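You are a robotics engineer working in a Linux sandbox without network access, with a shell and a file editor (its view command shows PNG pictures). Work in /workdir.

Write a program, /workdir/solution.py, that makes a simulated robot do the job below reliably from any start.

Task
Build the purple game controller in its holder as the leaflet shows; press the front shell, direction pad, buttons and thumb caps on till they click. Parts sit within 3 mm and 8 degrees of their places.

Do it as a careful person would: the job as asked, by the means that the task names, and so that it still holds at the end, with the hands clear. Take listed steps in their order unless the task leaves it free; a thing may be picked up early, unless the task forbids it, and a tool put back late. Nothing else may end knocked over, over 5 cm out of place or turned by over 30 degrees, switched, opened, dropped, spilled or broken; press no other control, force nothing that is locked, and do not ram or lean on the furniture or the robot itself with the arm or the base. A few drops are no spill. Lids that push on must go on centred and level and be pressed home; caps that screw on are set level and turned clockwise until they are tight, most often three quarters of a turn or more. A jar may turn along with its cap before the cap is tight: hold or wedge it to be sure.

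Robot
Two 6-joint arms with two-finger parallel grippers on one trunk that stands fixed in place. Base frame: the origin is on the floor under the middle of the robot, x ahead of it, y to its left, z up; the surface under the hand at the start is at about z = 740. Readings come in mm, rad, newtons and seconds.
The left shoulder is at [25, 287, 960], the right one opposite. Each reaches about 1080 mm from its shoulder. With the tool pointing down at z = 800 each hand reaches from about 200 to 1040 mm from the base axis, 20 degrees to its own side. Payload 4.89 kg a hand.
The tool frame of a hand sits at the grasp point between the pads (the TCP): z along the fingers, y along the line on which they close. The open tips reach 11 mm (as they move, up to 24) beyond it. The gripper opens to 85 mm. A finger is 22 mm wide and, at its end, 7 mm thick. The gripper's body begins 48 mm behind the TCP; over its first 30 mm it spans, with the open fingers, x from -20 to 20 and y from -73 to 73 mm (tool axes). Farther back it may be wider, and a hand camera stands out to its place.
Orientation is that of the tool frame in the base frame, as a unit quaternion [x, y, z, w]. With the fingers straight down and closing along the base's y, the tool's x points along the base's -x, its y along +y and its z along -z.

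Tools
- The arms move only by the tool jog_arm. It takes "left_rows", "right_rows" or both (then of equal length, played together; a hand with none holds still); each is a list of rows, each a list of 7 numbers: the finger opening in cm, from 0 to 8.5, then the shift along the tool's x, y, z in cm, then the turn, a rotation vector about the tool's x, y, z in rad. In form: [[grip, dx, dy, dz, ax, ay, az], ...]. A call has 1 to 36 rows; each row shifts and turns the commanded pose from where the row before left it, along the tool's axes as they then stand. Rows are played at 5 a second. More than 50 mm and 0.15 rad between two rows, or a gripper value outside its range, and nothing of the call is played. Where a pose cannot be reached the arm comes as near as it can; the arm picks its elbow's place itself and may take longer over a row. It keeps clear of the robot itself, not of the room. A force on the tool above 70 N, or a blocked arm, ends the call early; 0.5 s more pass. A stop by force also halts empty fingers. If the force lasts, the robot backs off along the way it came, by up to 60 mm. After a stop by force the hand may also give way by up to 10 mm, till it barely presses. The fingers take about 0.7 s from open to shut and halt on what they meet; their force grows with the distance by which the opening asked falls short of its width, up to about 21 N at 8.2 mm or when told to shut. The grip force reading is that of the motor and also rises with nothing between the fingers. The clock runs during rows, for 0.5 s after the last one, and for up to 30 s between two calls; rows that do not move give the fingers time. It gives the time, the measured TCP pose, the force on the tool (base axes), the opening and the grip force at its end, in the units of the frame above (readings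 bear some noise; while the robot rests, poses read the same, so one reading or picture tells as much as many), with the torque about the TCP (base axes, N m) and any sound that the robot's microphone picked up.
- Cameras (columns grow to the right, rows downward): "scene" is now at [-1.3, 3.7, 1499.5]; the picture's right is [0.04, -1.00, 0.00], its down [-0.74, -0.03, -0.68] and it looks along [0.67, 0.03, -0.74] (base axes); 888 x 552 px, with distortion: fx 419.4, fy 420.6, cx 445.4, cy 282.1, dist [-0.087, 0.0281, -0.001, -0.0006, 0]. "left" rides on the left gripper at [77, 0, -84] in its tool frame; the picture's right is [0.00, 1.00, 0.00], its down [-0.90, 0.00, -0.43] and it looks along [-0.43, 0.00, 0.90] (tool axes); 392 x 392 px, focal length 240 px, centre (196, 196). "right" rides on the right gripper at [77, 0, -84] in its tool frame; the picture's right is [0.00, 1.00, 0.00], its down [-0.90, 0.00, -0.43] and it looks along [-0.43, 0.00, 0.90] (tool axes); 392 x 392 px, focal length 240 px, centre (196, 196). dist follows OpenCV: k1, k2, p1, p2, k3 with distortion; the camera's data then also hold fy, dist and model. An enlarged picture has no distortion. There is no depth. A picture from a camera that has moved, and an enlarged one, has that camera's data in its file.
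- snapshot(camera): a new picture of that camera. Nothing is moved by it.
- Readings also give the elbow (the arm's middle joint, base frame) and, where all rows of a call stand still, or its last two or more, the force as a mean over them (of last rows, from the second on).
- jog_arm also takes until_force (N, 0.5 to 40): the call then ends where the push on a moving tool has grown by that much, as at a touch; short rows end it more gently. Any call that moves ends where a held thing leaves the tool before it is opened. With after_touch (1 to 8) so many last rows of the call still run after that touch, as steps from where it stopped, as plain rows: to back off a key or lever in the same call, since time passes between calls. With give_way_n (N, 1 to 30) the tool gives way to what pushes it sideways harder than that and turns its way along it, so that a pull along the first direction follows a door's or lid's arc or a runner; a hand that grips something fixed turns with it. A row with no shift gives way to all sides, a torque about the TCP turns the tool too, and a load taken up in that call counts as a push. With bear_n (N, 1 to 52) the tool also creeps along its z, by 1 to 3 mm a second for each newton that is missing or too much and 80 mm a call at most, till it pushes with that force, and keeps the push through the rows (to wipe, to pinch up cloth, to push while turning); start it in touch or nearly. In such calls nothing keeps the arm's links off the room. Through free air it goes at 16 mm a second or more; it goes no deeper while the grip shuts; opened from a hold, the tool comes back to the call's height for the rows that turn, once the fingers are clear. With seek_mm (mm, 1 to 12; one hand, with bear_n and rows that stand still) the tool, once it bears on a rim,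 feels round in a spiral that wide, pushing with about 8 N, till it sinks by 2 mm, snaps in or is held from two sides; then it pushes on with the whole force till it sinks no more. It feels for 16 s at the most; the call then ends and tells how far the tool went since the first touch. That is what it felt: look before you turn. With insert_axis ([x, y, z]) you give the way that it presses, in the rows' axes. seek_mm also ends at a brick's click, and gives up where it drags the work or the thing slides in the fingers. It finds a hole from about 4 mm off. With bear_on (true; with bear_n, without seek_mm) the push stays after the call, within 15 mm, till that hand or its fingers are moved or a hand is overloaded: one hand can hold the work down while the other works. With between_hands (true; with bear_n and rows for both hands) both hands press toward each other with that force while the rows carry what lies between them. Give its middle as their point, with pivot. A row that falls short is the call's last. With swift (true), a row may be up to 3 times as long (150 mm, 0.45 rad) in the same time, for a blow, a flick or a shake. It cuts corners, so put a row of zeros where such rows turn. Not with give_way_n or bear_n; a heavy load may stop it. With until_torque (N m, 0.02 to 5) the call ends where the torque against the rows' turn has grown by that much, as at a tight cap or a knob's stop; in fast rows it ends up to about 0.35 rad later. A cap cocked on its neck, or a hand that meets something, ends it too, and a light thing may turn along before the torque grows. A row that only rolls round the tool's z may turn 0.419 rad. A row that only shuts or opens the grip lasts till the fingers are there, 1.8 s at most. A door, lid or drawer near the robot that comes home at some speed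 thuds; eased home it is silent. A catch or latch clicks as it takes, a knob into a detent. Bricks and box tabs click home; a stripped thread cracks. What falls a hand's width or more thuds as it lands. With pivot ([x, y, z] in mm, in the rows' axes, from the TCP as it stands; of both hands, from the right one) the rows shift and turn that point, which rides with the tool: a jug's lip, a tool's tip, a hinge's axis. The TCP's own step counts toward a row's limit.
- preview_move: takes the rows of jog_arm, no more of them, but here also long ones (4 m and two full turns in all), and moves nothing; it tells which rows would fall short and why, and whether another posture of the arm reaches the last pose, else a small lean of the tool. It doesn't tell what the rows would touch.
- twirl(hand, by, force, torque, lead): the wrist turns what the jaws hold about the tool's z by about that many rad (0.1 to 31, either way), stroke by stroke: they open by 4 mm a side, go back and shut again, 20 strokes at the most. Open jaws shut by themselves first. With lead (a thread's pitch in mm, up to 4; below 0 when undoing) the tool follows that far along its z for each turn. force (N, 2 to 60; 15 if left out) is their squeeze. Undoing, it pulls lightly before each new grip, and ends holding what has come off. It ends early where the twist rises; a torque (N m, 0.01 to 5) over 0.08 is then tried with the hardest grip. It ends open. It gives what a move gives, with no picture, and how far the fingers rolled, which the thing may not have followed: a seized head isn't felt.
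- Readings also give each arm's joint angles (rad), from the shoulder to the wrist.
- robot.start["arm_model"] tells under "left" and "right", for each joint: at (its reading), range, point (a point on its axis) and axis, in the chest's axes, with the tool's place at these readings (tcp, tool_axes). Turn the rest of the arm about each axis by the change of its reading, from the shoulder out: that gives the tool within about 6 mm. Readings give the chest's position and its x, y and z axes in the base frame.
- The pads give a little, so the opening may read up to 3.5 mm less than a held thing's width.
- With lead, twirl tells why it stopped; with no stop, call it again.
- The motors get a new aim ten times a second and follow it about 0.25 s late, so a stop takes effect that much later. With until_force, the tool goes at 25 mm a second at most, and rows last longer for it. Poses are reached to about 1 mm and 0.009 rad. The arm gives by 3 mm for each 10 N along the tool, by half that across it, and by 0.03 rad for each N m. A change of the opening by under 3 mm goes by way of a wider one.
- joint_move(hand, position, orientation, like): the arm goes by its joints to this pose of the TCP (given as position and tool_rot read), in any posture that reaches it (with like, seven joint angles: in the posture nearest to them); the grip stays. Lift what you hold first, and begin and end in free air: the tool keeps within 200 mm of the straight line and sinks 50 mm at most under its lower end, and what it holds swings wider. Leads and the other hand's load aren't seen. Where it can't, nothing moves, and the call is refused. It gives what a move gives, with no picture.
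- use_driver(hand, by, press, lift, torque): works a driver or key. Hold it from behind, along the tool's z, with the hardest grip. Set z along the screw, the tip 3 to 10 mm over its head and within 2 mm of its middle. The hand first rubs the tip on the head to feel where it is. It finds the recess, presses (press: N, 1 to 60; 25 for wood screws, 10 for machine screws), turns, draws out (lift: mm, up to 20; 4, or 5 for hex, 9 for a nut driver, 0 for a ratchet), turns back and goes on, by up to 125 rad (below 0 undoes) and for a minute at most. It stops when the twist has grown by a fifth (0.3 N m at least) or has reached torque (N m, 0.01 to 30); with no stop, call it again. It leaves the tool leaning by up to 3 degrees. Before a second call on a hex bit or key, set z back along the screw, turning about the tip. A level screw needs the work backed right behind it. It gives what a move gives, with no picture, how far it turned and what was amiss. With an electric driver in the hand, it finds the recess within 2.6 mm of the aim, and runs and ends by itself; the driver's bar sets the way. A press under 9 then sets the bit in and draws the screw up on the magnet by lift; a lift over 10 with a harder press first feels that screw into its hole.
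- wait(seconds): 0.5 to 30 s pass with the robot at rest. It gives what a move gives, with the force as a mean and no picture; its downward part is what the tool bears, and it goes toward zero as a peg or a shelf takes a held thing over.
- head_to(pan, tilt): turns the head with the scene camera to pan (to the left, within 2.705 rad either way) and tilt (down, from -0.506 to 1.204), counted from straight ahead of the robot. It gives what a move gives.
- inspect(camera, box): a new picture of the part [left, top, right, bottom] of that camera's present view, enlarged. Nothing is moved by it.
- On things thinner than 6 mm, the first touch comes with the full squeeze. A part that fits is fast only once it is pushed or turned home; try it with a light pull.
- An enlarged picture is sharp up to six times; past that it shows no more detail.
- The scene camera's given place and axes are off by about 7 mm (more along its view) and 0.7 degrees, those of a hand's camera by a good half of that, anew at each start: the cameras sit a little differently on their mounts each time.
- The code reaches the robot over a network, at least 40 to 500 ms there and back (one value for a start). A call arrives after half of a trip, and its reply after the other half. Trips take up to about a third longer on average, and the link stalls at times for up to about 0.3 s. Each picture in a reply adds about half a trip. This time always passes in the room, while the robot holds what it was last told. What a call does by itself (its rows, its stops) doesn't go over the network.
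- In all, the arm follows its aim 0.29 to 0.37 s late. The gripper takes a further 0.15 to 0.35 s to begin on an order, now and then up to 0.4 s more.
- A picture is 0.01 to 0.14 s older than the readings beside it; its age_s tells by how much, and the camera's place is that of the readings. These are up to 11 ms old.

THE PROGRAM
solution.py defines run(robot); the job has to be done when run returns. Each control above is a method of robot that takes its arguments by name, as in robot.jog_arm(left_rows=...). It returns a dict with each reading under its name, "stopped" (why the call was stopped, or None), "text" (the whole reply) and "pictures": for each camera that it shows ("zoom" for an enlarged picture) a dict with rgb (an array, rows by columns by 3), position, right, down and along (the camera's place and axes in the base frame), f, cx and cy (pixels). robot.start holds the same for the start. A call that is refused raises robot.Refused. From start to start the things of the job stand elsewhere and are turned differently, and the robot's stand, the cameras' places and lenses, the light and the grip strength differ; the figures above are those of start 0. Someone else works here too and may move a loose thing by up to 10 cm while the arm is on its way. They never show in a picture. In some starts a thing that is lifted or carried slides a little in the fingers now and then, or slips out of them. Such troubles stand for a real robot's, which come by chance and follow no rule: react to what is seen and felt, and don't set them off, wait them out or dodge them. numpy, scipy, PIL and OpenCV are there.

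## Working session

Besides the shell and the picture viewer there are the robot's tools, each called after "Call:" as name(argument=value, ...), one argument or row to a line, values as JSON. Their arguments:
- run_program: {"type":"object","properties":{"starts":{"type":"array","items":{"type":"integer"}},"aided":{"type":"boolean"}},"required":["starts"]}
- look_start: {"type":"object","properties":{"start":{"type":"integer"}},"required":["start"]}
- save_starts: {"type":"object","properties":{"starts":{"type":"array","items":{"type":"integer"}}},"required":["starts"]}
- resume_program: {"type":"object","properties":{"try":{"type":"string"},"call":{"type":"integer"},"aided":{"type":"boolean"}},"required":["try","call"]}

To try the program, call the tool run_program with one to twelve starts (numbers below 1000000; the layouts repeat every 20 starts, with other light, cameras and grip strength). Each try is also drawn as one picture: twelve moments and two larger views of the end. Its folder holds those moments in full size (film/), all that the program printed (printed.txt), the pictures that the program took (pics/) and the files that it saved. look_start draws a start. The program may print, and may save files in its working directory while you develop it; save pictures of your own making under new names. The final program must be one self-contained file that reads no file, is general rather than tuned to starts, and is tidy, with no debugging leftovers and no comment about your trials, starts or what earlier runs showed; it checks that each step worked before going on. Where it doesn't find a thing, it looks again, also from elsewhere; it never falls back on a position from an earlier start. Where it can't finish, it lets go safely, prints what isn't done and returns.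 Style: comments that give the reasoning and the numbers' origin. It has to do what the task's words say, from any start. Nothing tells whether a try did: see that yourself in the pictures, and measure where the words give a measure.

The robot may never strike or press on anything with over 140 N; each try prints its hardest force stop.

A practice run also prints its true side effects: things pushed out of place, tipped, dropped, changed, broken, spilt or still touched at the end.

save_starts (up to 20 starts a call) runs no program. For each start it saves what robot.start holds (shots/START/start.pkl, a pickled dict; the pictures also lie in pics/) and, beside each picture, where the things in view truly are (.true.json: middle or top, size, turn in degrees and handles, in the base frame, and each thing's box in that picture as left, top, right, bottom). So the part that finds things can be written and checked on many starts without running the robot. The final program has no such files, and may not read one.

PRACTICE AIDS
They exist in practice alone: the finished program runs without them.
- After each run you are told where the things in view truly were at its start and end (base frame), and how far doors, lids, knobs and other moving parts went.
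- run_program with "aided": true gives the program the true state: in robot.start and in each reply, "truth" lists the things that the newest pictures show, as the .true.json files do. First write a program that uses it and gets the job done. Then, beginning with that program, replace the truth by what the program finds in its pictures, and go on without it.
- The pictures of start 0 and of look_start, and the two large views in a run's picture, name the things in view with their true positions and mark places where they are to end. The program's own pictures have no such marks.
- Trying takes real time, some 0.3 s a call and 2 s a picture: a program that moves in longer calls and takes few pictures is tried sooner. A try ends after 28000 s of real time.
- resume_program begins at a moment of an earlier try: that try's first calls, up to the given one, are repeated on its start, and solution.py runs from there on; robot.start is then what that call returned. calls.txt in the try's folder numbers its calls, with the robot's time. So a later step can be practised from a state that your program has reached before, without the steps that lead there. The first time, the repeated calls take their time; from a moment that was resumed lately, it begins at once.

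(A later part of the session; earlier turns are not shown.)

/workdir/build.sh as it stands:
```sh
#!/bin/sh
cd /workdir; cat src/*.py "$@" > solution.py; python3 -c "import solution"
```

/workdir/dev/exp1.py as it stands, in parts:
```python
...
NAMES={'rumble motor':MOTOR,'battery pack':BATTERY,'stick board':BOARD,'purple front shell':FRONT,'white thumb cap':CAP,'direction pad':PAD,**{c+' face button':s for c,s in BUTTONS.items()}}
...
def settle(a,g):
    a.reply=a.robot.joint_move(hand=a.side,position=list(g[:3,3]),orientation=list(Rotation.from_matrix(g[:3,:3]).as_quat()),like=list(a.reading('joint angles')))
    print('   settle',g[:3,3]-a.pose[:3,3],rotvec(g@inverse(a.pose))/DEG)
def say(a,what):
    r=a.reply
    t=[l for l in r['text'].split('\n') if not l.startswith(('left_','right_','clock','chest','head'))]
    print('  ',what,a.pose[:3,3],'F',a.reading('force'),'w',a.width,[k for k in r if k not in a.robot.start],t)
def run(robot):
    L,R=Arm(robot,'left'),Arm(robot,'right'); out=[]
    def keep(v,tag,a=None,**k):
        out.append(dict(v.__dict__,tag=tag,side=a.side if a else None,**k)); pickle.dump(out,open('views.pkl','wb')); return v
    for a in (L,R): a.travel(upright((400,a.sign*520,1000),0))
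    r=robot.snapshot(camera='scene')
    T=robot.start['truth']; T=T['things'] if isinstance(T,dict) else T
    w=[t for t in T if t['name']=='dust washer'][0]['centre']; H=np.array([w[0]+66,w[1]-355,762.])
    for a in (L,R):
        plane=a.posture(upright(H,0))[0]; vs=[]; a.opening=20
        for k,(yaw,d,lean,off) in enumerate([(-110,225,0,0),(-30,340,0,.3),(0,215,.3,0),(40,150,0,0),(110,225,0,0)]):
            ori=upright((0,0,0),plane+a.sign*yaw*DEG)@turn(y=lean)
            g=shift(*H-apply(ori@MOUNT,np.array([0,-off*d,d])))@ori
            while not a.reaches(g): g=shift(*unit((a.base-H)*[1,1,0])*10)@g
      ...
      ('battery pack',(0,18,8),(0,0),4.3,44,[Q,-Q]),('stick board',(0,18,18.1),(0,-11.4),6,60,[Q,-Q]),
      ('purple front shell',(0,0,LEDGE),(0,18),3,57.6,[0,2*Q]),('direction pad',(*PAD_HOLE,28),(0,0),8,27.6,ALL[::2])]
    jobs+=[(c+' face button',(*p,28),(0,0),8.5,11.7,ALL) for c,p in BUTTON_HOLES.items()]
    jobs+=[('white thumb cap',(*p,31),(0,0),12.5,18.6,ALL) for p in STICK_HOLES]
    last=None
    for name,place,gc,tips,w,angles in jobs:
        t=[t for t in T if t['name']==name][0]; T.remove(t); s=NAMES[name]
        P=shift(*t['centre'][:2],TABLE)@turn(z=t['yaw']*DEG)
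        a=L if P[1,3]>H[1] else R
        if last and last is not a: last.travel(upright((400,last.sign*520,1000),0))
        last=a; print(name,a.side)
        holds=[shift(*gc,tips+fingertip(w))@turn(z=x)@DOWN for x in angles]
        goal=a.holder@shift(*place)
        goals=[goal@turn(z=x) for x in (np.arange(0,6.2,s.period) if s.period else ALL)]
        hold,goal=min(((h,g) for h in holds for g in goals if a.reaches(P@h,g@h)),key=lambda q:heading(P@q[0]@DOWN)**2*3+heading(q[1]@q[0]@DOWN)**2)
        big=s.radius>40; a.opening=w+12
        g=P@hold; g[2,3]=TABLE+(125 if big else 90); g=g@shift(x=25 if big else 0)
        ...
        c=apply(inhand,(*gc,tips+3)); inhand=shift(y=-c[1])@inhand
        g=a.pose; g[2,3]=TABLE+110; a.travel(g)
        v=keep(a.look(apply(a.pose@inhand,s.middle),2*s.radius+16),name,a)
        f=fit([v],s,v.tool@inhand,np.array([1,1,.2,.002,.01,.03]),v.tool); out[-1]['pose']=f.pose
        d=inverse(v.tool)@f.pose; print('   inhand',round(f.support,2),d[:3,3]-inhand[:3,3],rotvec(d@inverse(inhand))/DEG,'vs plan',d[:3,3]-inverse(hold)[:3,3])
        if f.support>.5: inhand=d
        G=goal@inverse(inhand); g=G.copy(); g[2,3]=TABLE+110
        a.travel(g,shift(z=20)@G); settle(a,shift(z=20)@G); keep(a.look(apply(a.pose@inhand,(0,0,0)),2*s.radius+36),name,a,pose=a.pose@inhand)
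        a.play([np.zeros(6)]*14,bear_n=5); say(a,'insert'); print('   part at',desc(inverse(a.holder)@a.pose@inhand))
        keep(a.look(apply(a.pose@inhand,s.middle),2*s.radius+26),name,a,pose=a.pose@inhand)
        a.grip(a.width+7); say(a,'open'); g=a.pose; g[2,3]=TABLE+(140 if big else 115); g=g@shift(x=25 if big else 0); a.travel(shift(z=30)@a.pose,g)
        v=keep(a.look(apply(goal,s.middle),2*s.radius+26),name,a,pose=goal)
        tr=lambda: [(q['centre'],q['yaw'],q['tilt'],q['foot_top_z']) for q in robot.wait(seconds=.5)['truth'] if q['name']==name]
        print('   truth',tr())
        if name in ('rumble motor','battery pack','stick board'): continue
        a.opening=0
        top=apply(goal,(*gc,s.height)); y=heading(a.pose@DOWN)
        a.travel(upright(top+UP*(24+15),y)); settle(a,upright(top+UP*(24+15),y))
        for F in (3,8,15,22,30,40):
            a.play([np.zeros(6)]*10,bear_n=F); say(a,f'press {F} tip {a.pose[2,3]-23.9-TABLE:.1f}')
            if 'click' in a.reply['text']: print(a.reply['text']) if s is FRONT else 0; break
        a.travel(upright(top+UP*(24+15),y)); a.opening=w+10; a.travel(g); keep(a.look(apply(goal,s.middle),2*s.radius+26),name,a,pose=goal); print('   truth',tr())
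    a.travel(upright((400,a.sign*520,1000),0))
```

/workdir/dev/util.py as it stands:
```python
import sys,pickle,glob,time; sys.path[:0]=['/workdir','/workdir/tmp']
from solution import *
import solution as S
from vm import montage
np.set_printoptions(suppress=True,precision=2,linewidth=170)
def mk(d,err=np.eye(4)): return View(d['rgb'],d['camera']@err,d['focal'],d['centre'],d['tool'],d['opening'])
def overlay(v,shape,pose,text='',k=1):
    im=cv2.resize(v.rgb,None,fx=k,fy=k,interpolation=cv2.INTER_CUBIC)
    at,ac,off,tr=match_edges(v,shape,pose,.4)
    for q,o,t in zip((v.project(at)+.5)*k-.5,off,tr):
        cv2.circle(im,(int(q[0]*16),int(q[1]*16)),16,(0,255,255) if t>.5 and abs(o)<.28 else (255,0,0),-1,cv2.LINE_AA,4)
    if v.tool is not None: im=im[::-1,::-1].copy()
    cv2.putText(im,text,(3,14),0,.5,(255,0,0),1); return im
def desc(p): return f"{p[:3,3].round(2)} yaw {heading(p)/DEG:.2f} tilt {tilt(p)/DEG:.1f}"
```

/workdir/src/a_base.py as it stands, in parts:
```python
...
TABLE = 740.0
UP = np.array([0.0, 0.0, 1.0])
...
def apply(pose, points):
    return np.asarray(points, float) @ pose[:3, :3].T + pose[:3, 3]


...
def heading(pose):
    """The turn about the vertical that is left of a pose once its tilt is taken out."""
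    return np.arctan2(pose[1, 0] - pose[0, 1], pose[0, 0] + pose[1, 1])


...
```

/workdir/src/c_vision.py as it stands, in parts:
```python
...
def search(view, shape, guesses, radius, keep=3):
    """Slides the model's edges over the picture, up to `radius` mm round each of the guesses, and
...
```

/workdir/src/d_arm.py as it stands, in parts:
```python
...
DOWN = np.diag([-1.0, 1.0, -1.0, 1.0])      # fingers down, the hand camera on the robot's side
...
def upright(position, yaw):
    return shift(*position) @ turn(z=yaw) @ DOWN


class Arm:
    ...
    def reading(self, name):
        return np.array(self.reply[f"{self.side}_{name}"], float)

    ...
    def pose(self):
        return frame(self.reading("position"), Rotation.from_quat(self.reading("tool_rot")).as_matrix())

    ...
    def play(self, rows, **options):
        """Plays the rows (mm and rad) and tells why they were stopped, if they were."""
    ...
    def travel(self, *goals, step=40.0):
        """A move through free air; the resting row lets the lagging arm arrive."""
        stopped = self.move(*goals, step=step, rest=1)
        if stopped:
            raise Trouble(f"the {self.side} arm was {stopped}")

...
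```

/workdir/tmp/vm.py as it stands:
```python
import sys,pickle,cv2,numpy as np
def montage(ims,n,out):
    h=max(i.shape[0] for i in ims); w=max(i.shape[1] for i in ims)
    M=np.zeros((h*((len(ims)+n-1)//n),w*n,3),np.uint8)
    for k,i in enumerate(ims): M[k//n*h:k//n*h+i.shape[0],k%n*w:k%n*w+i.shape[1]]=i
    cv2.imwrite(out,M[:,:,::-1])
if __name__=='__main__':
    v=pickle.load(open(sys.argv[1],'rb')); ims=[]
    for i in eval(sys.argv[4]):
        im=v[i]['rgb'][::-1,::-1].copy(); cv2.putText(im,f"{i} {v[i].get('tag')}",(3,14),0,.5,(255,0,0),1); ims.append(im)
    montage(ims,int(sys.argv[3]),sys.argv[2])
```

```bash
cd /workdir && grep -v -e resid -e seen runs/012_start20/printed.txt | head -100 | cut -c1-200
```

```text
left [796.25 -49.28 739.95] yaw -89.90 tilt 0.1 0.8892274005740296
right [795.74 -49.45 740.1 ] yaw -90.23 tilt 0.1 0.9449134971921808
rumble motor left
   settle [ 0.42 -0.    0.11] [ 0.01  0.11 -0.1 ]
   grip [761.8 183.8 777.4] F [-0.4 -0.6 -0.5] w 21.5 ['left_mean force', 'right_mean force', "left joints allow a turn about the tool's z of"] ["left joints allow a turn about the tool's z of: [2.967
   inhand 0.87 [ 0.02 -0.06 -0.02] [-0.01 -0.2  -0.64] vs plan [-0.15 -0.06 -0.03]
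   settle [0.41 0.27 0.1 ] [-0.09 -0.28 -0.11]
   insert [766.9  15.2 789.9] F [-0.7  0.3  5.1] w 21.5 ['left_mean force', 'right_mean force', "left joints allow a turn about the tool's z of"] ["left joints allow a turn about the tool's z of: [4.8
   part at [-64.74 -29.34  12.5 ] yaw 0.03 tilt 0.0
   open [766.9  15.2 790. ] F [ 0.2  0.2 -0.2] w 28.7 ['left_mean force', 'right_mean force', "left joints allow a turn about the tool's z of"] ["left joints allow a turn about the tool's z of: [4.887
   truth [([767.0, 16.0, 762.0], -90.0, 0, [750.0, 775.0]), ([906.0, 193.0, 752.0], 151.0, 0, [740.0, 765.0])]
rumble motor left
   settle [ 0.29 -0.08 -0.19] [-0.22  0.06  0.17]
   grip [906.2 193.5 777.6] F [-0.6  0.3 -0.4] w 21.6 ['left_mean force', 'right_mean force', "left joints allow a turn about the tool's z of"] ["left joints allow a turn about the tool's z of: [2.618
   inhand 0.91 [-0.04 -0.02 -0.02] [-0.01 -0.21 -0.15] vs plan [-0.42 -0.09  0.17]
   settle [-0.45  0.19 -0.29] [0.34 0.16 0.11]
   insert [ 767.2 -114.8  789.7] F [-1.2  0.8  5.9] w 21.6 ['left_mean force', 'right_mean force', "left joints allow a turn about the tool's z of"] ["left joints allow a turn about the tool's z of: [
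   part at [ 65.3  -29.25  12.2 ] yaw -0.11 tilt 0.0
   open [ 767.2 -114.8  789.9] F [-0.3  0.  -0.5] w 28.3 ['left_mean force', 'right_mean force', "left joints allow a turn about the tool's z of"] ["left joints allow a turn about the tool's z of: [5.
   truth [([767.0, 15.0, 762.0], -90.0, 0, [750.0, 775.0]), ([767.0, -115.0, 762.0], -90.0, 0, [750.0, 775.0])]
battery pack left
   settle [ 0.02  0.36 -0.6 ] [-0.02  0.26  0.13]
   grip [573.2 213.8 766. ] F [-0.3 -1.   0.1] w 44.0 ['left_mean force', 'right_mean force', "left joints allow a turn about the tool's z of"] ["left joints allow a turn about the tool's z of: [4.189
   inhand 0.7 [0.35 0.5  0.14] [-0.    0.78  0.02] vs plan [ 0.01  0.52 -0.06]
   settle [-0.04  0.2  -0.01] [-0.17 -0.32 -0.24]
   insert [813.9 -49.6 774.8] F [-1.6  2.   5.5] w 44.0 ['left_mean force', 'right_mean force', "left joints allow a turn about the tool's z of"] ["left joints allow a turn about the tool's z of: [3.3
   part at [-0.18 17.89  8.72] yaw 0.24 tilt 0.0
   open [813.9 -49.6 775. ] F [-0.8  0.6 -0.4] w 50.8 ['left_mean force', 'right_mean force', "left joints allow a turn about the tool's z of"] ["left joints allow a turn about the tool's z of: [3.316
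   truth [([814.0, -50.0, 752.0], -90.0, 0, [748.0, 757.0])]
stick board right
   settle [-0.2  -0.11  0.1 ] [-0.11  0.23 -0.06]
   grip [ 625.4 -228.3  765.4] F [-0.1 -0.2  0.3] w 59.5 ['left_mean force', 'right_mean force', "right joints allow a turn about the tool's z of"] ["right joints allow a turn about the tool's z of: [
   inhand 0.91 [-0.83 -0.05  0.1 ] [ 0.    0.19 -0.05] vs plan [-1.03 -0.03  0.48]
   settle [ 0.5  -0.28  0.16] [ 0.16  0.18 -0.11]
   insert [801.8 -49.1 784.3] F [-1.3 -1.5  4.7] w 59.5 ['left_mean force', 'right_mean force', "right joints allow a turn about the tool's z of"] ["right joints allow a turn about the tool's z of: [2
   part at [-0.28 18.58 18.78] yaw 0.11 tilt 0.0
   open [801.9 -49.1 784.4] F [0.2 0.1 0.3] w 66.4 ['left_mean force', 'right_mean force', "right joints allow a turn about the tool's z of"] ["right joints allow a turn about the tool's z of: [2.618,
   truth [([814.0, -49.0, 769.0], -90.0, 0, [759.0, 779.0])]
purple front shell right
   settle [-0.18 -0.39 -0.25] [-0.08 -0.08  0.1 ]
   grip [ 844.8 -258.4  762.9] F [-1.3  1.   0.3] w 58.0 ['left_mean force', 'right_mean force', "right joints allow a turn about the tool's z of"] ["right joints allow a turn about the tool's z of: [
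   inhand 0.74 [-0.17  0.17  0.  ] [-0.   -0.02 -0.06] vs plan [0.39 0.16 0.48]
   settle [-0.14  0.06  0.09] [0.1  0.12 0.02]
   insert [814.2 -49.1 785.8] F [ 0.4 -0.8  4.1] w 58.0 ['left_mean force', 'right_mean force', "right joints allow a turn about the tool's z of", 'heard'] ["right joints allow a turn about the tool's
   part at [-0.17  0.28 22.78] yaw -0.02 tilt 0.0
   open [814.2 -49.1 785.8] F [-0.1  0.3 -1.2] w 65.8 ['left_mean force', 'right_mean force', "right joints allow a turn about the tool's z of"] ["right joints allow a turn about the tool's z of: [4.1
   truth [([797.0, -49.0, 771.0], -90.0, 0, [763.0, 779.0])]
   settle [-0.34 -0.65  0.09] [-0.   -0.16  0.  ]
   press 3 tip 40.7 [813.8 -49.8 804.6] F [ 0.  -0.4 -1.4] w 0.0 ['left_mean force', 'right_mean force', "right joints allow a turn about the tool's z of"] ["right joints allow a turn about the tool's
   press 8 tip 38.9 [813.8 -49.4 802.8] F [-2.9 -1.3  8.2] w 0.0 ['left_mean force', 'right_mean force', "right joints allow a turn about the tool's z of"] ["right joints allow a turn about the tool's
   press 15 tip 38.8 [813.9 -49.4 802.7] F [-4.8 -1.6 15.6] w 0.0 ['left_mean force', 'right_mean force', "right joints allow a turn about the tool's z of"] ["right joints allow a turn about the tool'
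   press 22 tip 38.7 [814.  -49.3 802.6] F [-6.6 -2.8 22.4] w 0.0 ['left_mean force', 'right_mean force', "right joints allow a turn about the tool's z of"] ["right joints allow a turn about the tool'
   press 30 tip 38.7 [814.1 -49.3 802.6] F [-9.8 -3.3 31.2] w 0.0 ['left_mean force', 'right_mean force', "right joints allow a turn about the tool's z of"] ["right joints allow a turn about the tool'
   press 40 tip 38.6 [814.1 -49.2 802.5] F [-10.1  -3.9  37.8] w 0.0 ['left_mean force', 'right_mean force', "right joints allow a turn about the tool's z of"] ["right joints allow a turn about the to
   truth [([797.0, -50.0, 771.0], -90.0, 0, [763.0, 779.0])]
direction pad left
   settle [-0.32  0.6   0.13] [ 0.11  0.12 -0.07]
   grip [635.2  58.4 771.6] F [-0.4  0.4  0.7] w 28.1 ['left_mean force', 'right_mean force', "left joints allow a turn about the tool's z of"] ["left joints allow a turn about the tool's z of: [3.491
   inhand 0.68 [-0.27 -0.08  0.02] [ 0.   -0.04  0.13] vs plan [ 0.39 -0.06  0.1 ]
   settle [ 0.26 -0.26  0.71] [-0.19 -0.03  0.07]
   insert [820.5  -0.1 802.7] F [-1.8  0.5  5.9] w 28.1 ['left_mean force', 'right_mean force', "left joints allow a turn about the tool's z of"] ["left joints allow a turn about the tool's z of: [3.3
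   part at [-49.16  23.93  31.1 ] yaw 179.93 tilt 0.0
   open [820.5  -0.1 802.8] F [0.  0.5 0.7] w 35.0 ['left_mean force', 'right_mean force', "left joints allow a turn about the tool's z of"] ["left joints allow a turn about the tool's z of: [3.316, -
   truth [([820.0, 0.0, 777.0], 90.0, 0, [770.0, 784.0])]
   settle [ 0.29 -0.37  0.28] [-0.11 -0.   -0.  ]
   press 3 tip 44.4 [820.3   0.1 808.3] F [ 0.9  1.1 -0.1] w 0.0 ['left_mean force', 'right_mean force', "left joints allow a turn about the tool's z of"] ["left joints allow a turn about the tool's z
   press 8 tip 43.0 [820.3  -0.1 806.9] F [-2.1  0.7  7.8] w 0.0 ['left_mean force', 'right_mean force', "left joints allow a turn about the tool's z of", 'heard'] ["left joints allow a turn about the
   press 15 tip 42.9 [820.3  -0.1 806.8] F [-4.2  1.4 14.2] w 0.0 ['left_mean force', 'right_mean force', "left joints allow a turn about the tool's z of"] ["left joints allow a turn about the tool's 
   press 22 tip 42.8 [820.5  -0.2 806.7] F [-5.7  2.9 21.6] w 0.0 ['left_mean force', 'right_mean force', "left joints allow a turn about the tool's z of", 'heard'] ["left joints allow a turn about th
   press 30 tip 42.7 [820.7  -0.3 806.6] F [-7.5  3.8 30. ] w 0.0 ['left_mean force', 'right_mean force', "left joints allow a turn about the tool's z of"] ["left joints allow a turn about the tool's 
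   press 40 tip 42.6 [820.8  -0.4 806.5] F [-7.8  4.5 39.5] w 0.0 ['left_mean force', 'right_mean force', "left joints allow a turn about the tool's z of"] ["left joints allow a turn about the tool's 
   truth [([821.0, -1.0, 776.0], 90.0, 0, [769.0, 783.0])]
white face button left
   settle [-0.17  0.11  0.29] [-0.13 -0.09 -0.2 ]
   grip [673.8   1.9 772.7] F [ 0.  -0.8  0.1] w 12.1 ['left_mean force', 'right_mean force', "left joints allow a turn about the tool's z of"] ["left joints allow a turn about the tool's z of: [3.142
   inhand 0.75 [-0.62  0.51 -0.02] [ 0.   -0.04  0.01] vs plan [-0.53  0.49 -0.01]
   settle [ 0.35 -0.42  0.22] [0.14 0.21 0.08]
   insert [825.9 -49.6 803.1] F [-1.7  1.1  5.6] w 12.1 ['left_mean force', 'right_mean force', "left joints allow a turn about the tool's z of", 'heard'] ["left joints allow a turn about the tool's z
   part at [-0.14 30.23 30.48] yaw -90.08 tilt 0.0
   open [826.  -49.6 803.1] F [-0.2  1.   0.2] w 19.5 ['left_mean force', 'right_mean force', "left joints allow a turn about the tool's z of"] ["left joints allow a turn about the tool's z of: [3.316
   truth [([826.0, -50.0, 777.0], -180.0, 0, [770.0, 784.0])]
   settle [-0.02 -0.16 -0.36] [-0.11 -0.23 -0.  ]
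   press 3 tip 44.4 [826.6 -49.1 808.3] F [ 0.1  0.6 -0.8] w 0.0 ['left_mean force', 'right_mean force', "left joints allow a turn about the tool's z of"] ["left joints allow a turn about the tool's z
   press 8 tip 42.9 [826.5 -48.9 806.8] F [-1.9  0.4  9. ] w 0.0 ['left_mean force', 'right_mean force', "left joints allow a turn about the tool's z of", 'heard'] ["left joints allow a turn about the
   press 15 tip 42.8 [826.6 -48.9 806.7] F [-3.9  2.3 15.2] w 0.0 ['left_mean force', 'right_mean force', "left joints allow a turn about the tool's z of"] ["left joints allow a turn about the tool's 
   press 22 tip 42.7 [826.7 -49.  806.6] F [-6.8  3.7 22.3] w 0.0 ['left_mean force', 'right_mean force', "left joints allow a turn about the tool's z of"] ["left joints allow a turn about the tool's 
   press 30 tip 42.6 [826.7 -49.1 806.5] F [-7.1  4.2 31.3] w 0.0 ['left_mean force', 'right_mean force', "left joints allow a turn about the tool's z of"] ["left joints allow a turn about the tool's 
   press 40 tip 42.4 [826.7 -49.2 806.3] F [-7.6  4.9 40.1] w 0.0 ['left_mean force', 'right_mean force', "left joints allow a turn about the tool's z of", 'heard'] ["left joints allow a turn about th
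   truth [([827.0, -50.0, 776.0], -180.0, 0, [769.0, 783.0])]
yellow face button right
   settle [-0.17 -0.01 -0.21] [ 0.   -0.34 -0.15]
   grip [630.6 -89.9 772.9] F [-0.4 -0.6  0.3] w 12.1 ['left_mean force', 'right_mean force', "right joints allow a turn about the tool's z of"] ["right joints allow a turn about the tool's z of: [2.6
   inhand 0.88 [-0.51 -0.16  0.01] [ 0.   -0.06 -0.  ] vs plan [-0.54 -0.14  0.22]
   settle [ 0.02 -0.08 -0.43] [-0.19  0.09  0.14]
   insert [819.4 -85.6 803.2] F [-0.3 -1.3  6.1] w 12.1 ['left_mean force', 'right_mean force', "right joints allow a turn about the tool's z of", 'heard'] ["right joints allow a turn about the tool's
   part at [36.3  24.33 30.24] yaw -0.14 tilt 0.0
   open [819.4 -85.6 803.3] F [-0.7  0.6  0. ] w 18.9 ['left_mean force', 'right_mean force', "right joints allow a turn about the tool's z of"] ["right joints allow a turn about the tool's z of: [2.7
   truth [([820.0, -86.0, 777.0], -90.0, 0, [770.0, 784.0])]
   settle [0.22 0.32 0.36] [-0.34  0.   -0.  ]
   press 3 tip 44.5 [819.3 -86.1 808.4] F [ 0.1 -0.6 -1.4] w 0.0 ['left_mean force', 'right_mean force', "right joints allow a turn about the tool's z of"] ["right joints allow a turn about the tool's
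```

```bash
cd /workdir && python3 - <<'E'
import re
for l in open('runs/012_start20/printed.txt'):
    if not l.startswith(' '): print(l.strip()[:40])
    elif 'heard' in l: print('  ',l[3:24],re.search(r"heard: [^']*",l).group(0))
    elif 'part at' in l: print(l.rstrip())
E
python3 - <<'E'
import sys; sys.path.insert(0,'/workdir/dev')
from util import *
V=pickle.load(open('/workdir/runs/012_start20/views.pkl','rb'))
print([ (i,v['tag'][:8]) for i,v in enumerate(V)])
ims=[]
for i in [1,2,3,4, 11,12,13,14, 16,17,18,19, 21,22,23,25]:
    d=V[i]; ims.append(overlay(mk(d),S.NAMES[d['tag']],d['pose'],f"{i} {d['tag']}"))
montage(ims,4,'/workdir/tmp/m.png')
ims=[]
for i in [27,28,29,31, 33,34,35,37, 45,47,48,49, 51,53,54,55]:
    d=V[i]; ims.append(overlay(mk(d),S.NAMES[d['tag']],d['pose'],f"{i} {d['tag']}"))
montage(ims,4,'/workdir/tmp/m2.png')
E
```

```text
left [796.25 -49.28 739.95] yaw -89.90 t
right [795.74 -49.45 740.1 ] yaw -90.23 
rumble motor left
   part at [-64.74 -29.34  12.5 ] yaw 0.03 tilt 0.0
rumble motor left
   part at [ 65.3  -29.25  12.2 ] yaw -0.11 tilt 0.0
battery pack left
   part at [-0.18 17.89  8.72] yaw 0.24 tilt 0.0
stick board right
   part at [-0.28 18.58 18.78] yaw 0.11 tilt 0.0
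purple front shell right
   insert [814.2 -49.1 7 heard: snap
   part at [-0.17  0.28 22.78] yaw -0.02 tilt 0.0
direction pad left
   part at [-49.16  23.93  31.1 ] yaw 179.93 tilt 0.0
   press 8 tip 43.0 [820 heard: snap
   press 22 tip 42.8 [82 heard: pop
white face button left
   insert [825.9 -49.6 8 heard: snap
   part at [-0.14 30.23 30.48] yaw -90.08 tilt 0.0
   press 8 tip 42.9 [826 heard: snap
   press 40 tip 42.4 [82 heard: pop
yellow face button right
   insert [819.4 -85.6 8 heard: snap
   part at [36.3  24.33 30.24] yaw -0.14 tilt 0.0
   press 8 tip 42.9 [819 heard: snap
   press 22 tip 42.6 [82 heard: pop
pink face button left
   part at [49.32 11.45 34.46] yaw 45.03 tilt 0.0
   press 8 tip 43.0 [807 heard: snap
teal face button right
   part at [61.71 24.1  34.06] yaw 0.06 tilt 0.0
   press 8 tip 42.7 [ 81 heard: snap
orange face button left
Traceback (most recent call last):
ValueError: min() iterable argument is e
[(0, 'rumble m'), (1, 'rumble m'), (2, 'rumble m'), (3, 'rumble m'), (4, 'rumble m'), (5, 'rumble m'), (6, 'rumble m'), (7, 'rumble m'), (8, 'rumble m'), (9, 'rumble m'), (10, 'battery '), (11, 'battery '), (12, 'battery '), (13, 'battery '), (14, 'battery '), (15, 'stick bo'), (16, 'stick bo'), (17, 'stick bo'), (18, 'stick bo'), (19, 'stick bo'), (20, 'purple f'), (21, 'purple f'), (22, 'purple f'), (23, 'purple f'), (24, 'purple f'), (25, 'purple f'), (26, 'directio'), (27, 'directio'), (28, 'directio'), (29, 'directio'), (30, 'directio'), (31, 'directio'), (32, 'white fa'), (33, 'white fa'), (34, 'white fa'), (35, 'white fa'), (36, 'white fa'), (37, 'white fa'), (38, 'yellow f'), (39, 'yellow f'), (40, 'yellow f'), (41, 'yellow f'), (42, 'yellow f'), (43, 'yellow f'), (44, 'pink fac'), (45, 'pink fac'), (46, 'pink fac'), (47, 'pink fac'), (48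, 'pink fac'), (49, 'pink fac'), (50, 'teal fac'), (51, 'teal fac'), (52, 'teal fac'), (53, 'teal fac'), (54, 'teal fac'), (55, 'teal fac')]
```

View /workdir/tmp/m.png

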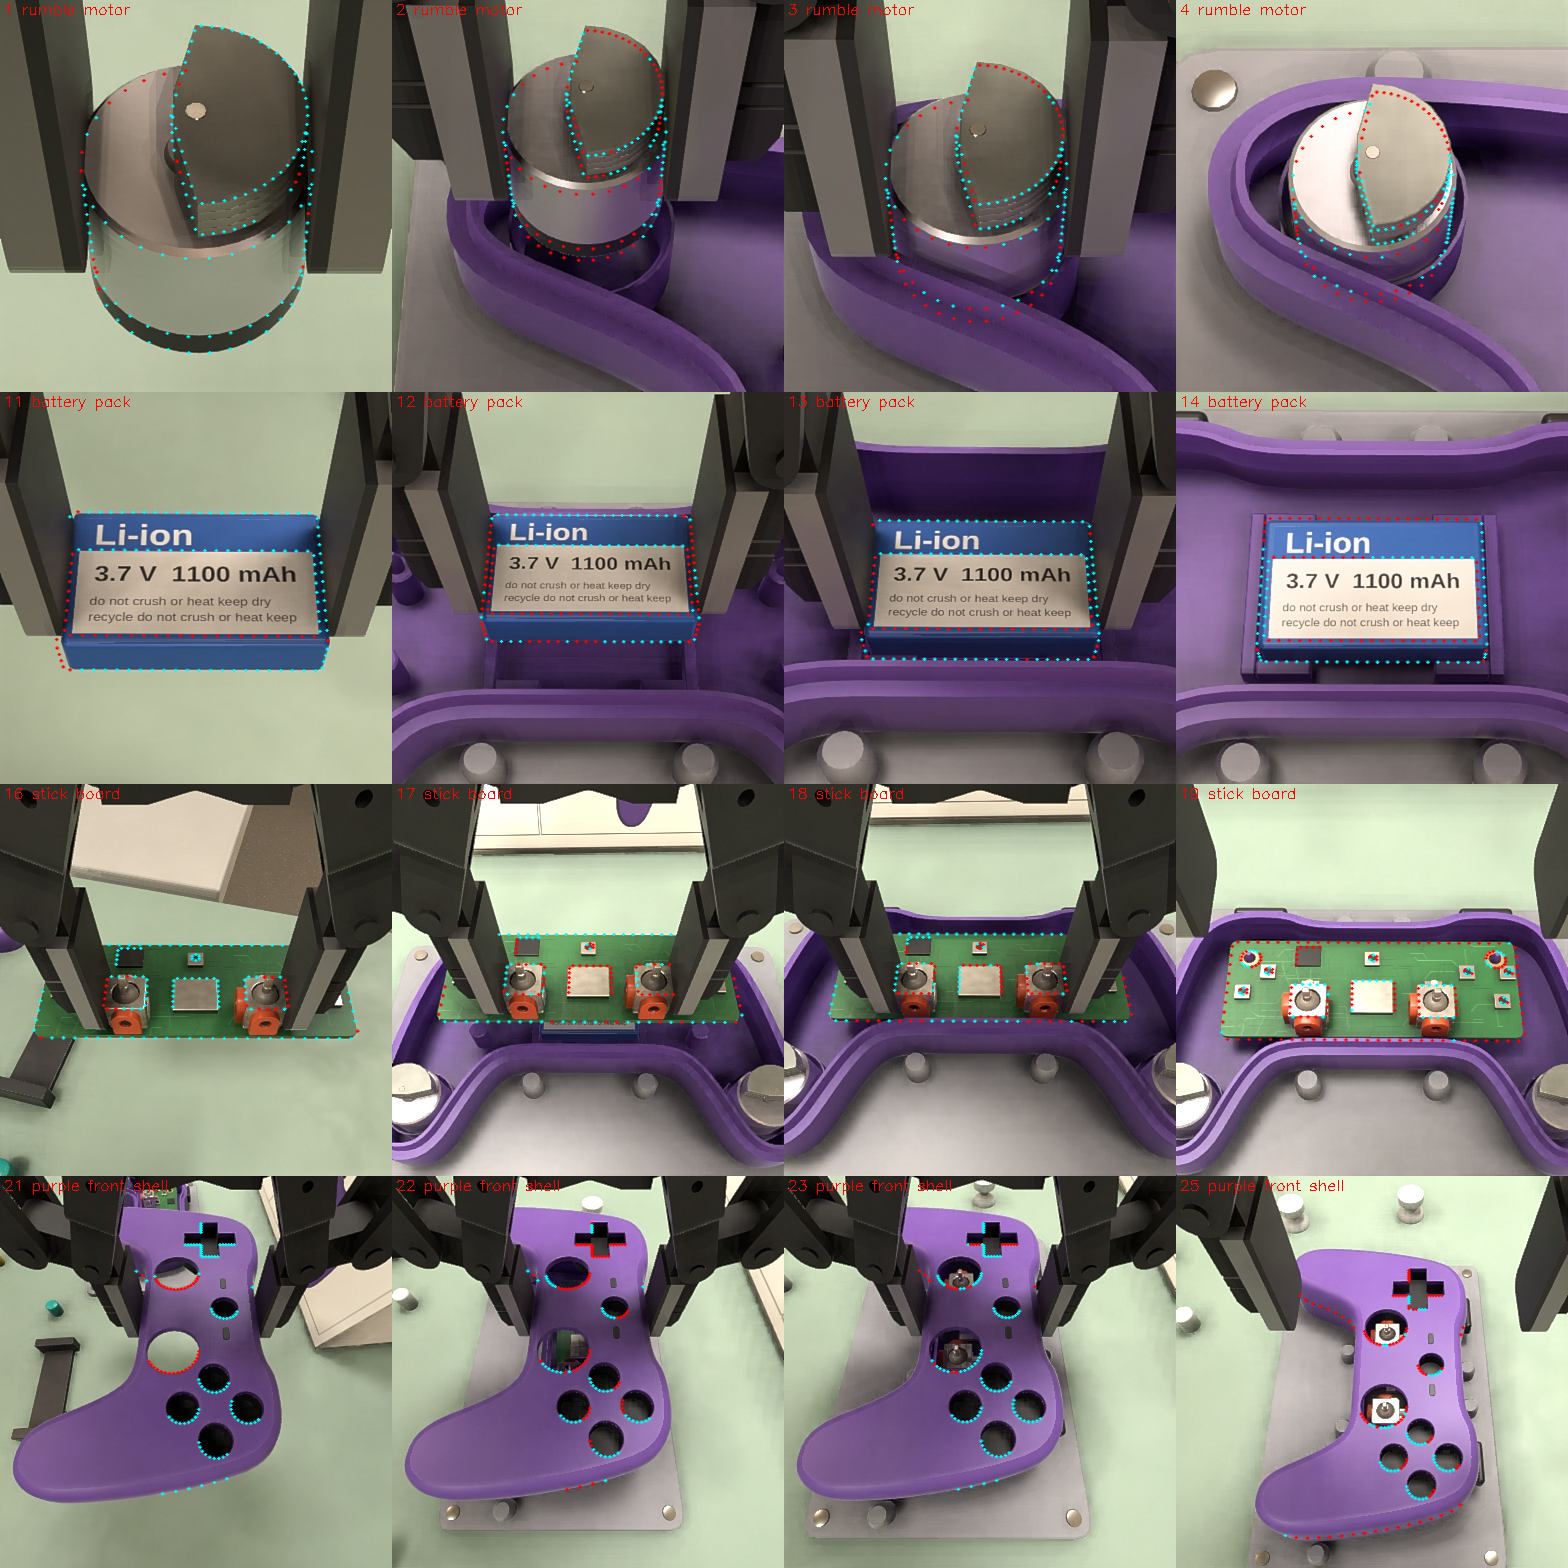

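View /workdir/tmp/m2.png

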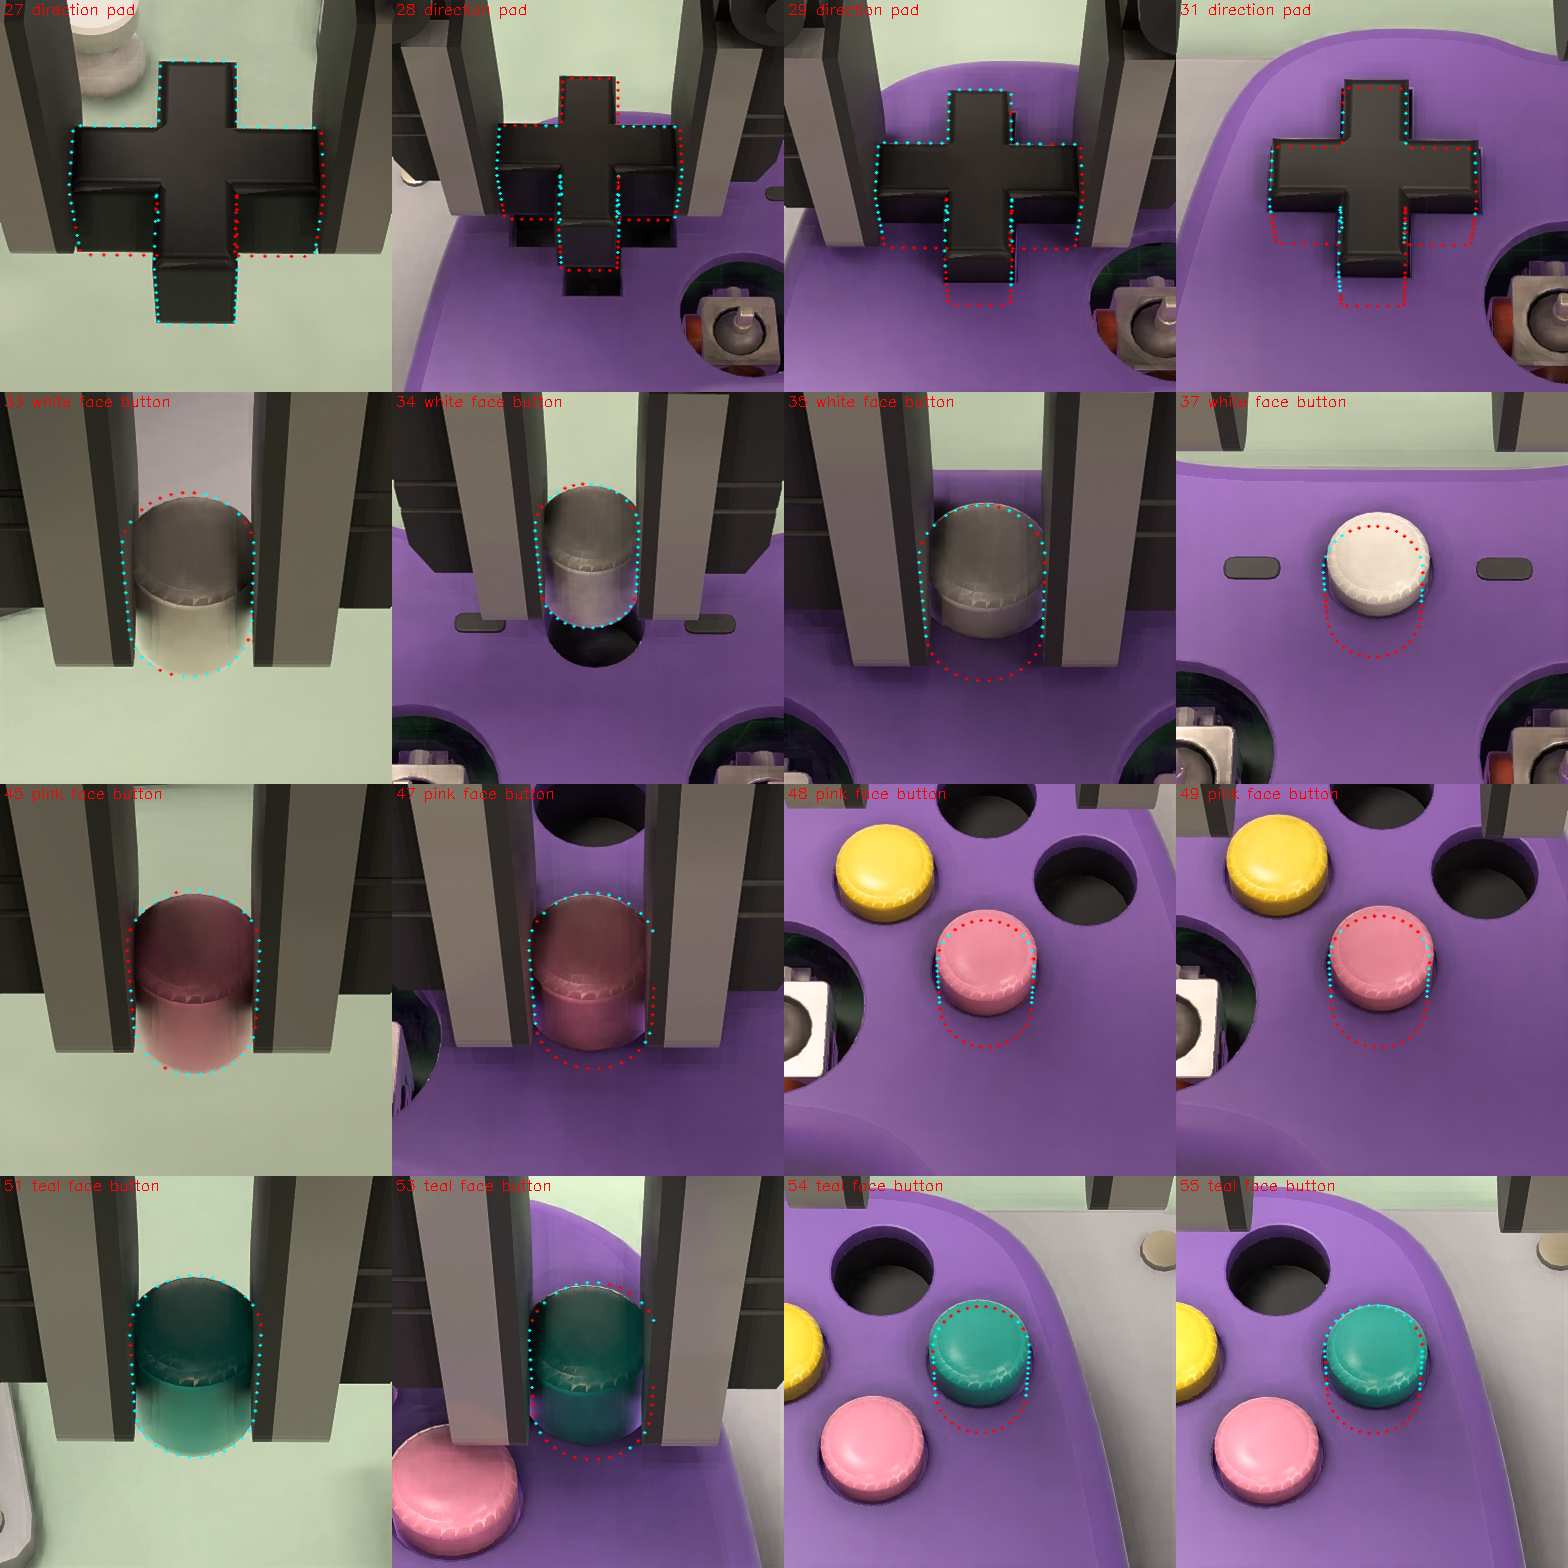

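```bash
cd /workdir
python3 - <<'E'
s=open('/workdir/dev/exp1.py').read()
a=s.index('def say'); b=s.index('def run')
s=s[:a]+'''def say(a,what):
    print('  ',what,a.pose[:3,3],'F',a.reading('force'),'w',a.width,repr(a.reply.get('heard')))
def press(a,top,y,Fs,stop='snap'):
    a.opening=0; a.travel(upright(top+UP*(24+25),y)); a.travel(upright(top+UP*(24+8),y)); settle(a,upright(top+UP*(24+7),y)); o=''
    for F in Fs:
        a.play([np.zeros(6)]*(14 if F==Fs[0] else 6),bear_n=F); o+=f' {F}:{a.pose[2,3]-23.9-TABLE:.1f}'+(' '+repr(a.reply['heard']) if 'heard' in a.reply else '')
        if stop in a.reply['text']: break
    a.travel(upright(top+UP*(24+25),y)); print('   press',o,a.reply.get('heard'))
'''+s[b:]
s=s.replace("    print('   settle'","    0 and print('   settle'")
s=s.replace("a=L if P[1,3]>H[1] else R","a=L if P[1,3]>H[1] and 'orange' not in name else R")
s=s.replace("a.play([np.zeros(6)]*14,bear_n=5)","a.play([np.zeros(6)]*22,bear_n=3)")
a=s.index("        a.opening=0\n"); b=s.index("a.opening=w+10")
s=s[:a]+"        press(a,apply(goal,(*gc,s.height)),heading(a.pose@DOWN),(2,3,4,5,6,7,8,10,12,15,20)); "+s[b:]
s=s.replace("    a.travel(upright((400,a.sign*520,1000),0))\n","    a.travel(upright((400,a.sign*520,1000),0))\n")
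s+='''    a=R
    for p in ((61.5,24.1,43),(0,12,39),(61.5,24.1,43),(0,12,39),(23,6.6,51),(0,12,39),(23,6.6,51)):
        print(p); press(a,apply(a.holder,p),0,(2,4,6,8,10,12,14,16,18,20,25,30,35),'pop')
    a.travel(upright((400,a.sign*520,1000),0))
'''
open('/workdir/dev/exp1.py','w').write(s)
E
./build.sh dev/exp1.py
```

```text
(no output)
```

Call:
run_program(
  starts=[20],
  aided=true,
)

```text
start 20: the program ran to its end; ended at 813 s after 461 calls; force stops 0; side effects: none; picture: runs/013_start20/film.png
truly, at the start (base frame, mm): rumble motor middle [762.0, 184.0, 752.0], turned 173.0 degrees; rumble motor middle [906.0, 193.0, 752.0], turned 151.0 degrees; battery pack middle [573.0, 214.0, 744.0], turned -30.0 degrees; stick board middle [628.0, -240.0, 750.0], turned -166.0 degrees; purple front shell middle [827.0, -258.0, 748.0], turned -94.0 degrees; white thumb cap middle [731.0, 95.0, 749.0], turned -82.0 degrees; white thumb cap middle [817.0, 103.0, 749.0], turned -64.0 degrees; direction pad middle [635.0, 57.0, 747.0], turned 98.0 degrees; orange face button middle [699.0, 133.0, 747.0], turned -79.0 degrees; teal face button middle [708.0, -166.0, 747.0], turned -102.0 degrees; pink face button middle [631.0, -36.0, 747.0], turned -49.0 degrees; yellow face button middle [631.0, -90.0, 747.0], turned -89.0 degrees; white face button middle [674.0, 1.0, 747.0], turned 160.0 degrees; dust washer middle [731.0, 305.0, 761.0], turned -90.0 degrees; shaft cover middle [795.0, 305.0, 764.0], turned -90.0 degrees; peg stand middle [795.0, 305.0, 751.0], turned -90.0 degrees
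truly, at the end (base frame, mm): rumble motor middle [900.0, -54.0, 762.0], turned -160.0 degrees; rumble motor middle [778.0, -100.0, 762.0], turned -161.0 degrees; battery pack middle [856.0, -121.0, 752.0], turned -159.0 degrees; stick board middle [856.0, -120.0, 769.0], turned -159.0 degrees; purple front shell middle [850.0, -104.0, 771.0], turned -160.0 degrees; white thumb cap middle [873.0, -101.0, 782.0], turned -158.0 degrees; white thumb cap middle [830.0, -118.0, 784.0], turned -113.0 degrees; direction pad middle [904.0, -109.0, 776.0], turned 21.0 degrees; orange face button middle [816.0, -155.0, 776.0], turned -160.0 degrees; teal face button middle [800.0, -148.0, 776.0], turned -161.0 degrees; pink face button middle [808.0, -131.0, 776.0], turned -114.0 degrees; yellow face button middle [824.0, -139.0, 776.0], turned -159.0 degrees; white face button middle [860.0, -132.0, 776.0], turned 111.0 degrees
truth [([832.0, -99.0, 777.0], -90.0, 0, [770.0, 784.0])]
   press  2:43.1 'snap' None
   truth [([832.0, -99.0, 776.0], -90.0, 0, [769.0, 783.0])]
white thumb cap left
   resid [ 0.23  0.46 -0.08]
   seen [730.58  94.85 740.  ] yaw -82.00 tilt 0.0 0.92 truth [731.0, 95.0, 749.0] -82.0
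   grip [730.5  95.3 776.1] F [0.2 0.6 1.1] w 18.7 None
   inhand 0.89 [ 0.73  0.08 -0.  ] [-0.    0.05  0.  ] vs plan [ 0.57  0.1  -0.44]
   insert [803.2 -26.9 811.1] F [-2.3 -0.7  3.3] w 18.7 None
   part at [-22.57   6.27  35.07] yaw 0.22 tilt 0.0
   open [802.7 -26.6 811.7] F [ 0.1 -0.5  0. ] w 25.2 None
   truth [([802.0, -27.0, 784.0], -89.0, 5, [774.0, 795.0]), ([817.0, 103.0, 749.0], -64.0, 0, [740.0, 759.0])]
   press  2:54.0 3:53.7 4:52.7 5:52.6 6:52.5 7:52.5 8:52.5 10:51.5 'snap' None
   truth [([803.0, -27.0, 782.0], -89.0, 0, [773.0, 792.0]), ([817.0, 103.0, 749.0], -64.0, 0, [740.0, 759.0])]
white thumb cap left
   resid [-0.06  0.07  0.12]
   seen [816.91 103.77 740.  ] yaw -64.00 tilt 0.0 0.95 truth [817.0, 103.0, 749.0] -64.0
   grip [817.2 103.5 776.9] F [ 0.  -0.1  0.3] w 18.5 None
   inhand 0.9 [ 0.4  -0.12 -0.01] [-0.    0.01 -0.  ] vs plan [ 0.9  -0.16  0.35]
   insert [803.7 -72.  811.1] F [ 0.3 -0.5  2.2] w 18.5 None
   part at [22.72  6.82 34.3 ] yaw 45.02 tilt 0.0
   open [804.  -72.2 810. ] F [ 0.6 -0.1  0.3] w 25.3 'snap'
   truth [([804.0, -26.0, 782.0], -89.0, 0, [773.0, 792.0]), ([804.0, -72.0, 784.0], -45.0, 0, [774.0, 793.0])]
   press  2:53.1 3:53.0 4:53.0 5:53.0 6:52.9 7:52.9 8:52.9 10:52.9 12:52.8 15:52.7 20:52.6 None
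   truth [([804.0, -27.0, 782.0], -89.0, 0, [773.0, 792.0]), ([804.0, -73.0, 784.0], -45.0, 0, [774.0, 793.0])]
(61.5, 24.1, 43)
   press  2:43.1 4:43.1 6:43.0 8:42.9 10:42.9 12:42.8 14:42.8 'pop' None
(0, 12, 39)
   press  2:38.9 4:39.0 'snap' 6:39.0 8:39.0 10:39.0 12:38.9 14:38.9 16:38.9 18:38.9 20:38.8 25:38.8 30:38.7 35:38.7 None
(61.5, 24.1, 43)
   press  2:53.0 4:52.8 6:52.8 8:52.6 10:52.5 12:52.4 14:52.5 16:52.4 18:52.3 20:52.2 25:51.9 30:51.7 35:51.6 None
(0, 12, 39)
   press  2:34.4 4:24.5 6:9.2 8:4.7 10:4.7 12:4.7 14:4.7 16:4.7 18:4.7 20:4.7 25:4.7 30:4.7 35:4.7 None
(23, 6.6, 51)
   press  2:46.5 4:36.7 6:21.3 8:4.9 10:4.9 12:4.9 14:4.9 16:4.9 18:4.9 20:4.9 25:4.9 30:4.9 35:4.9 None
(0, 12, 39)
   press  2:34.7 4:24.3 6:9.2 8:4.9 10:4.9 12:4.9 14:4.9 16:4.9 18:4.9 20:4.9 25:4.9 30:4.9 35:4.9 None
(23, 6.6, 51)
   press  2:46.5 4:36.5 6:21.5 8:5.0 10:5.0 12:5.0 14:5.0 16:5.0 18:5.0 20:5.0 25:5.0 30:5.0 35:5.0 None
```

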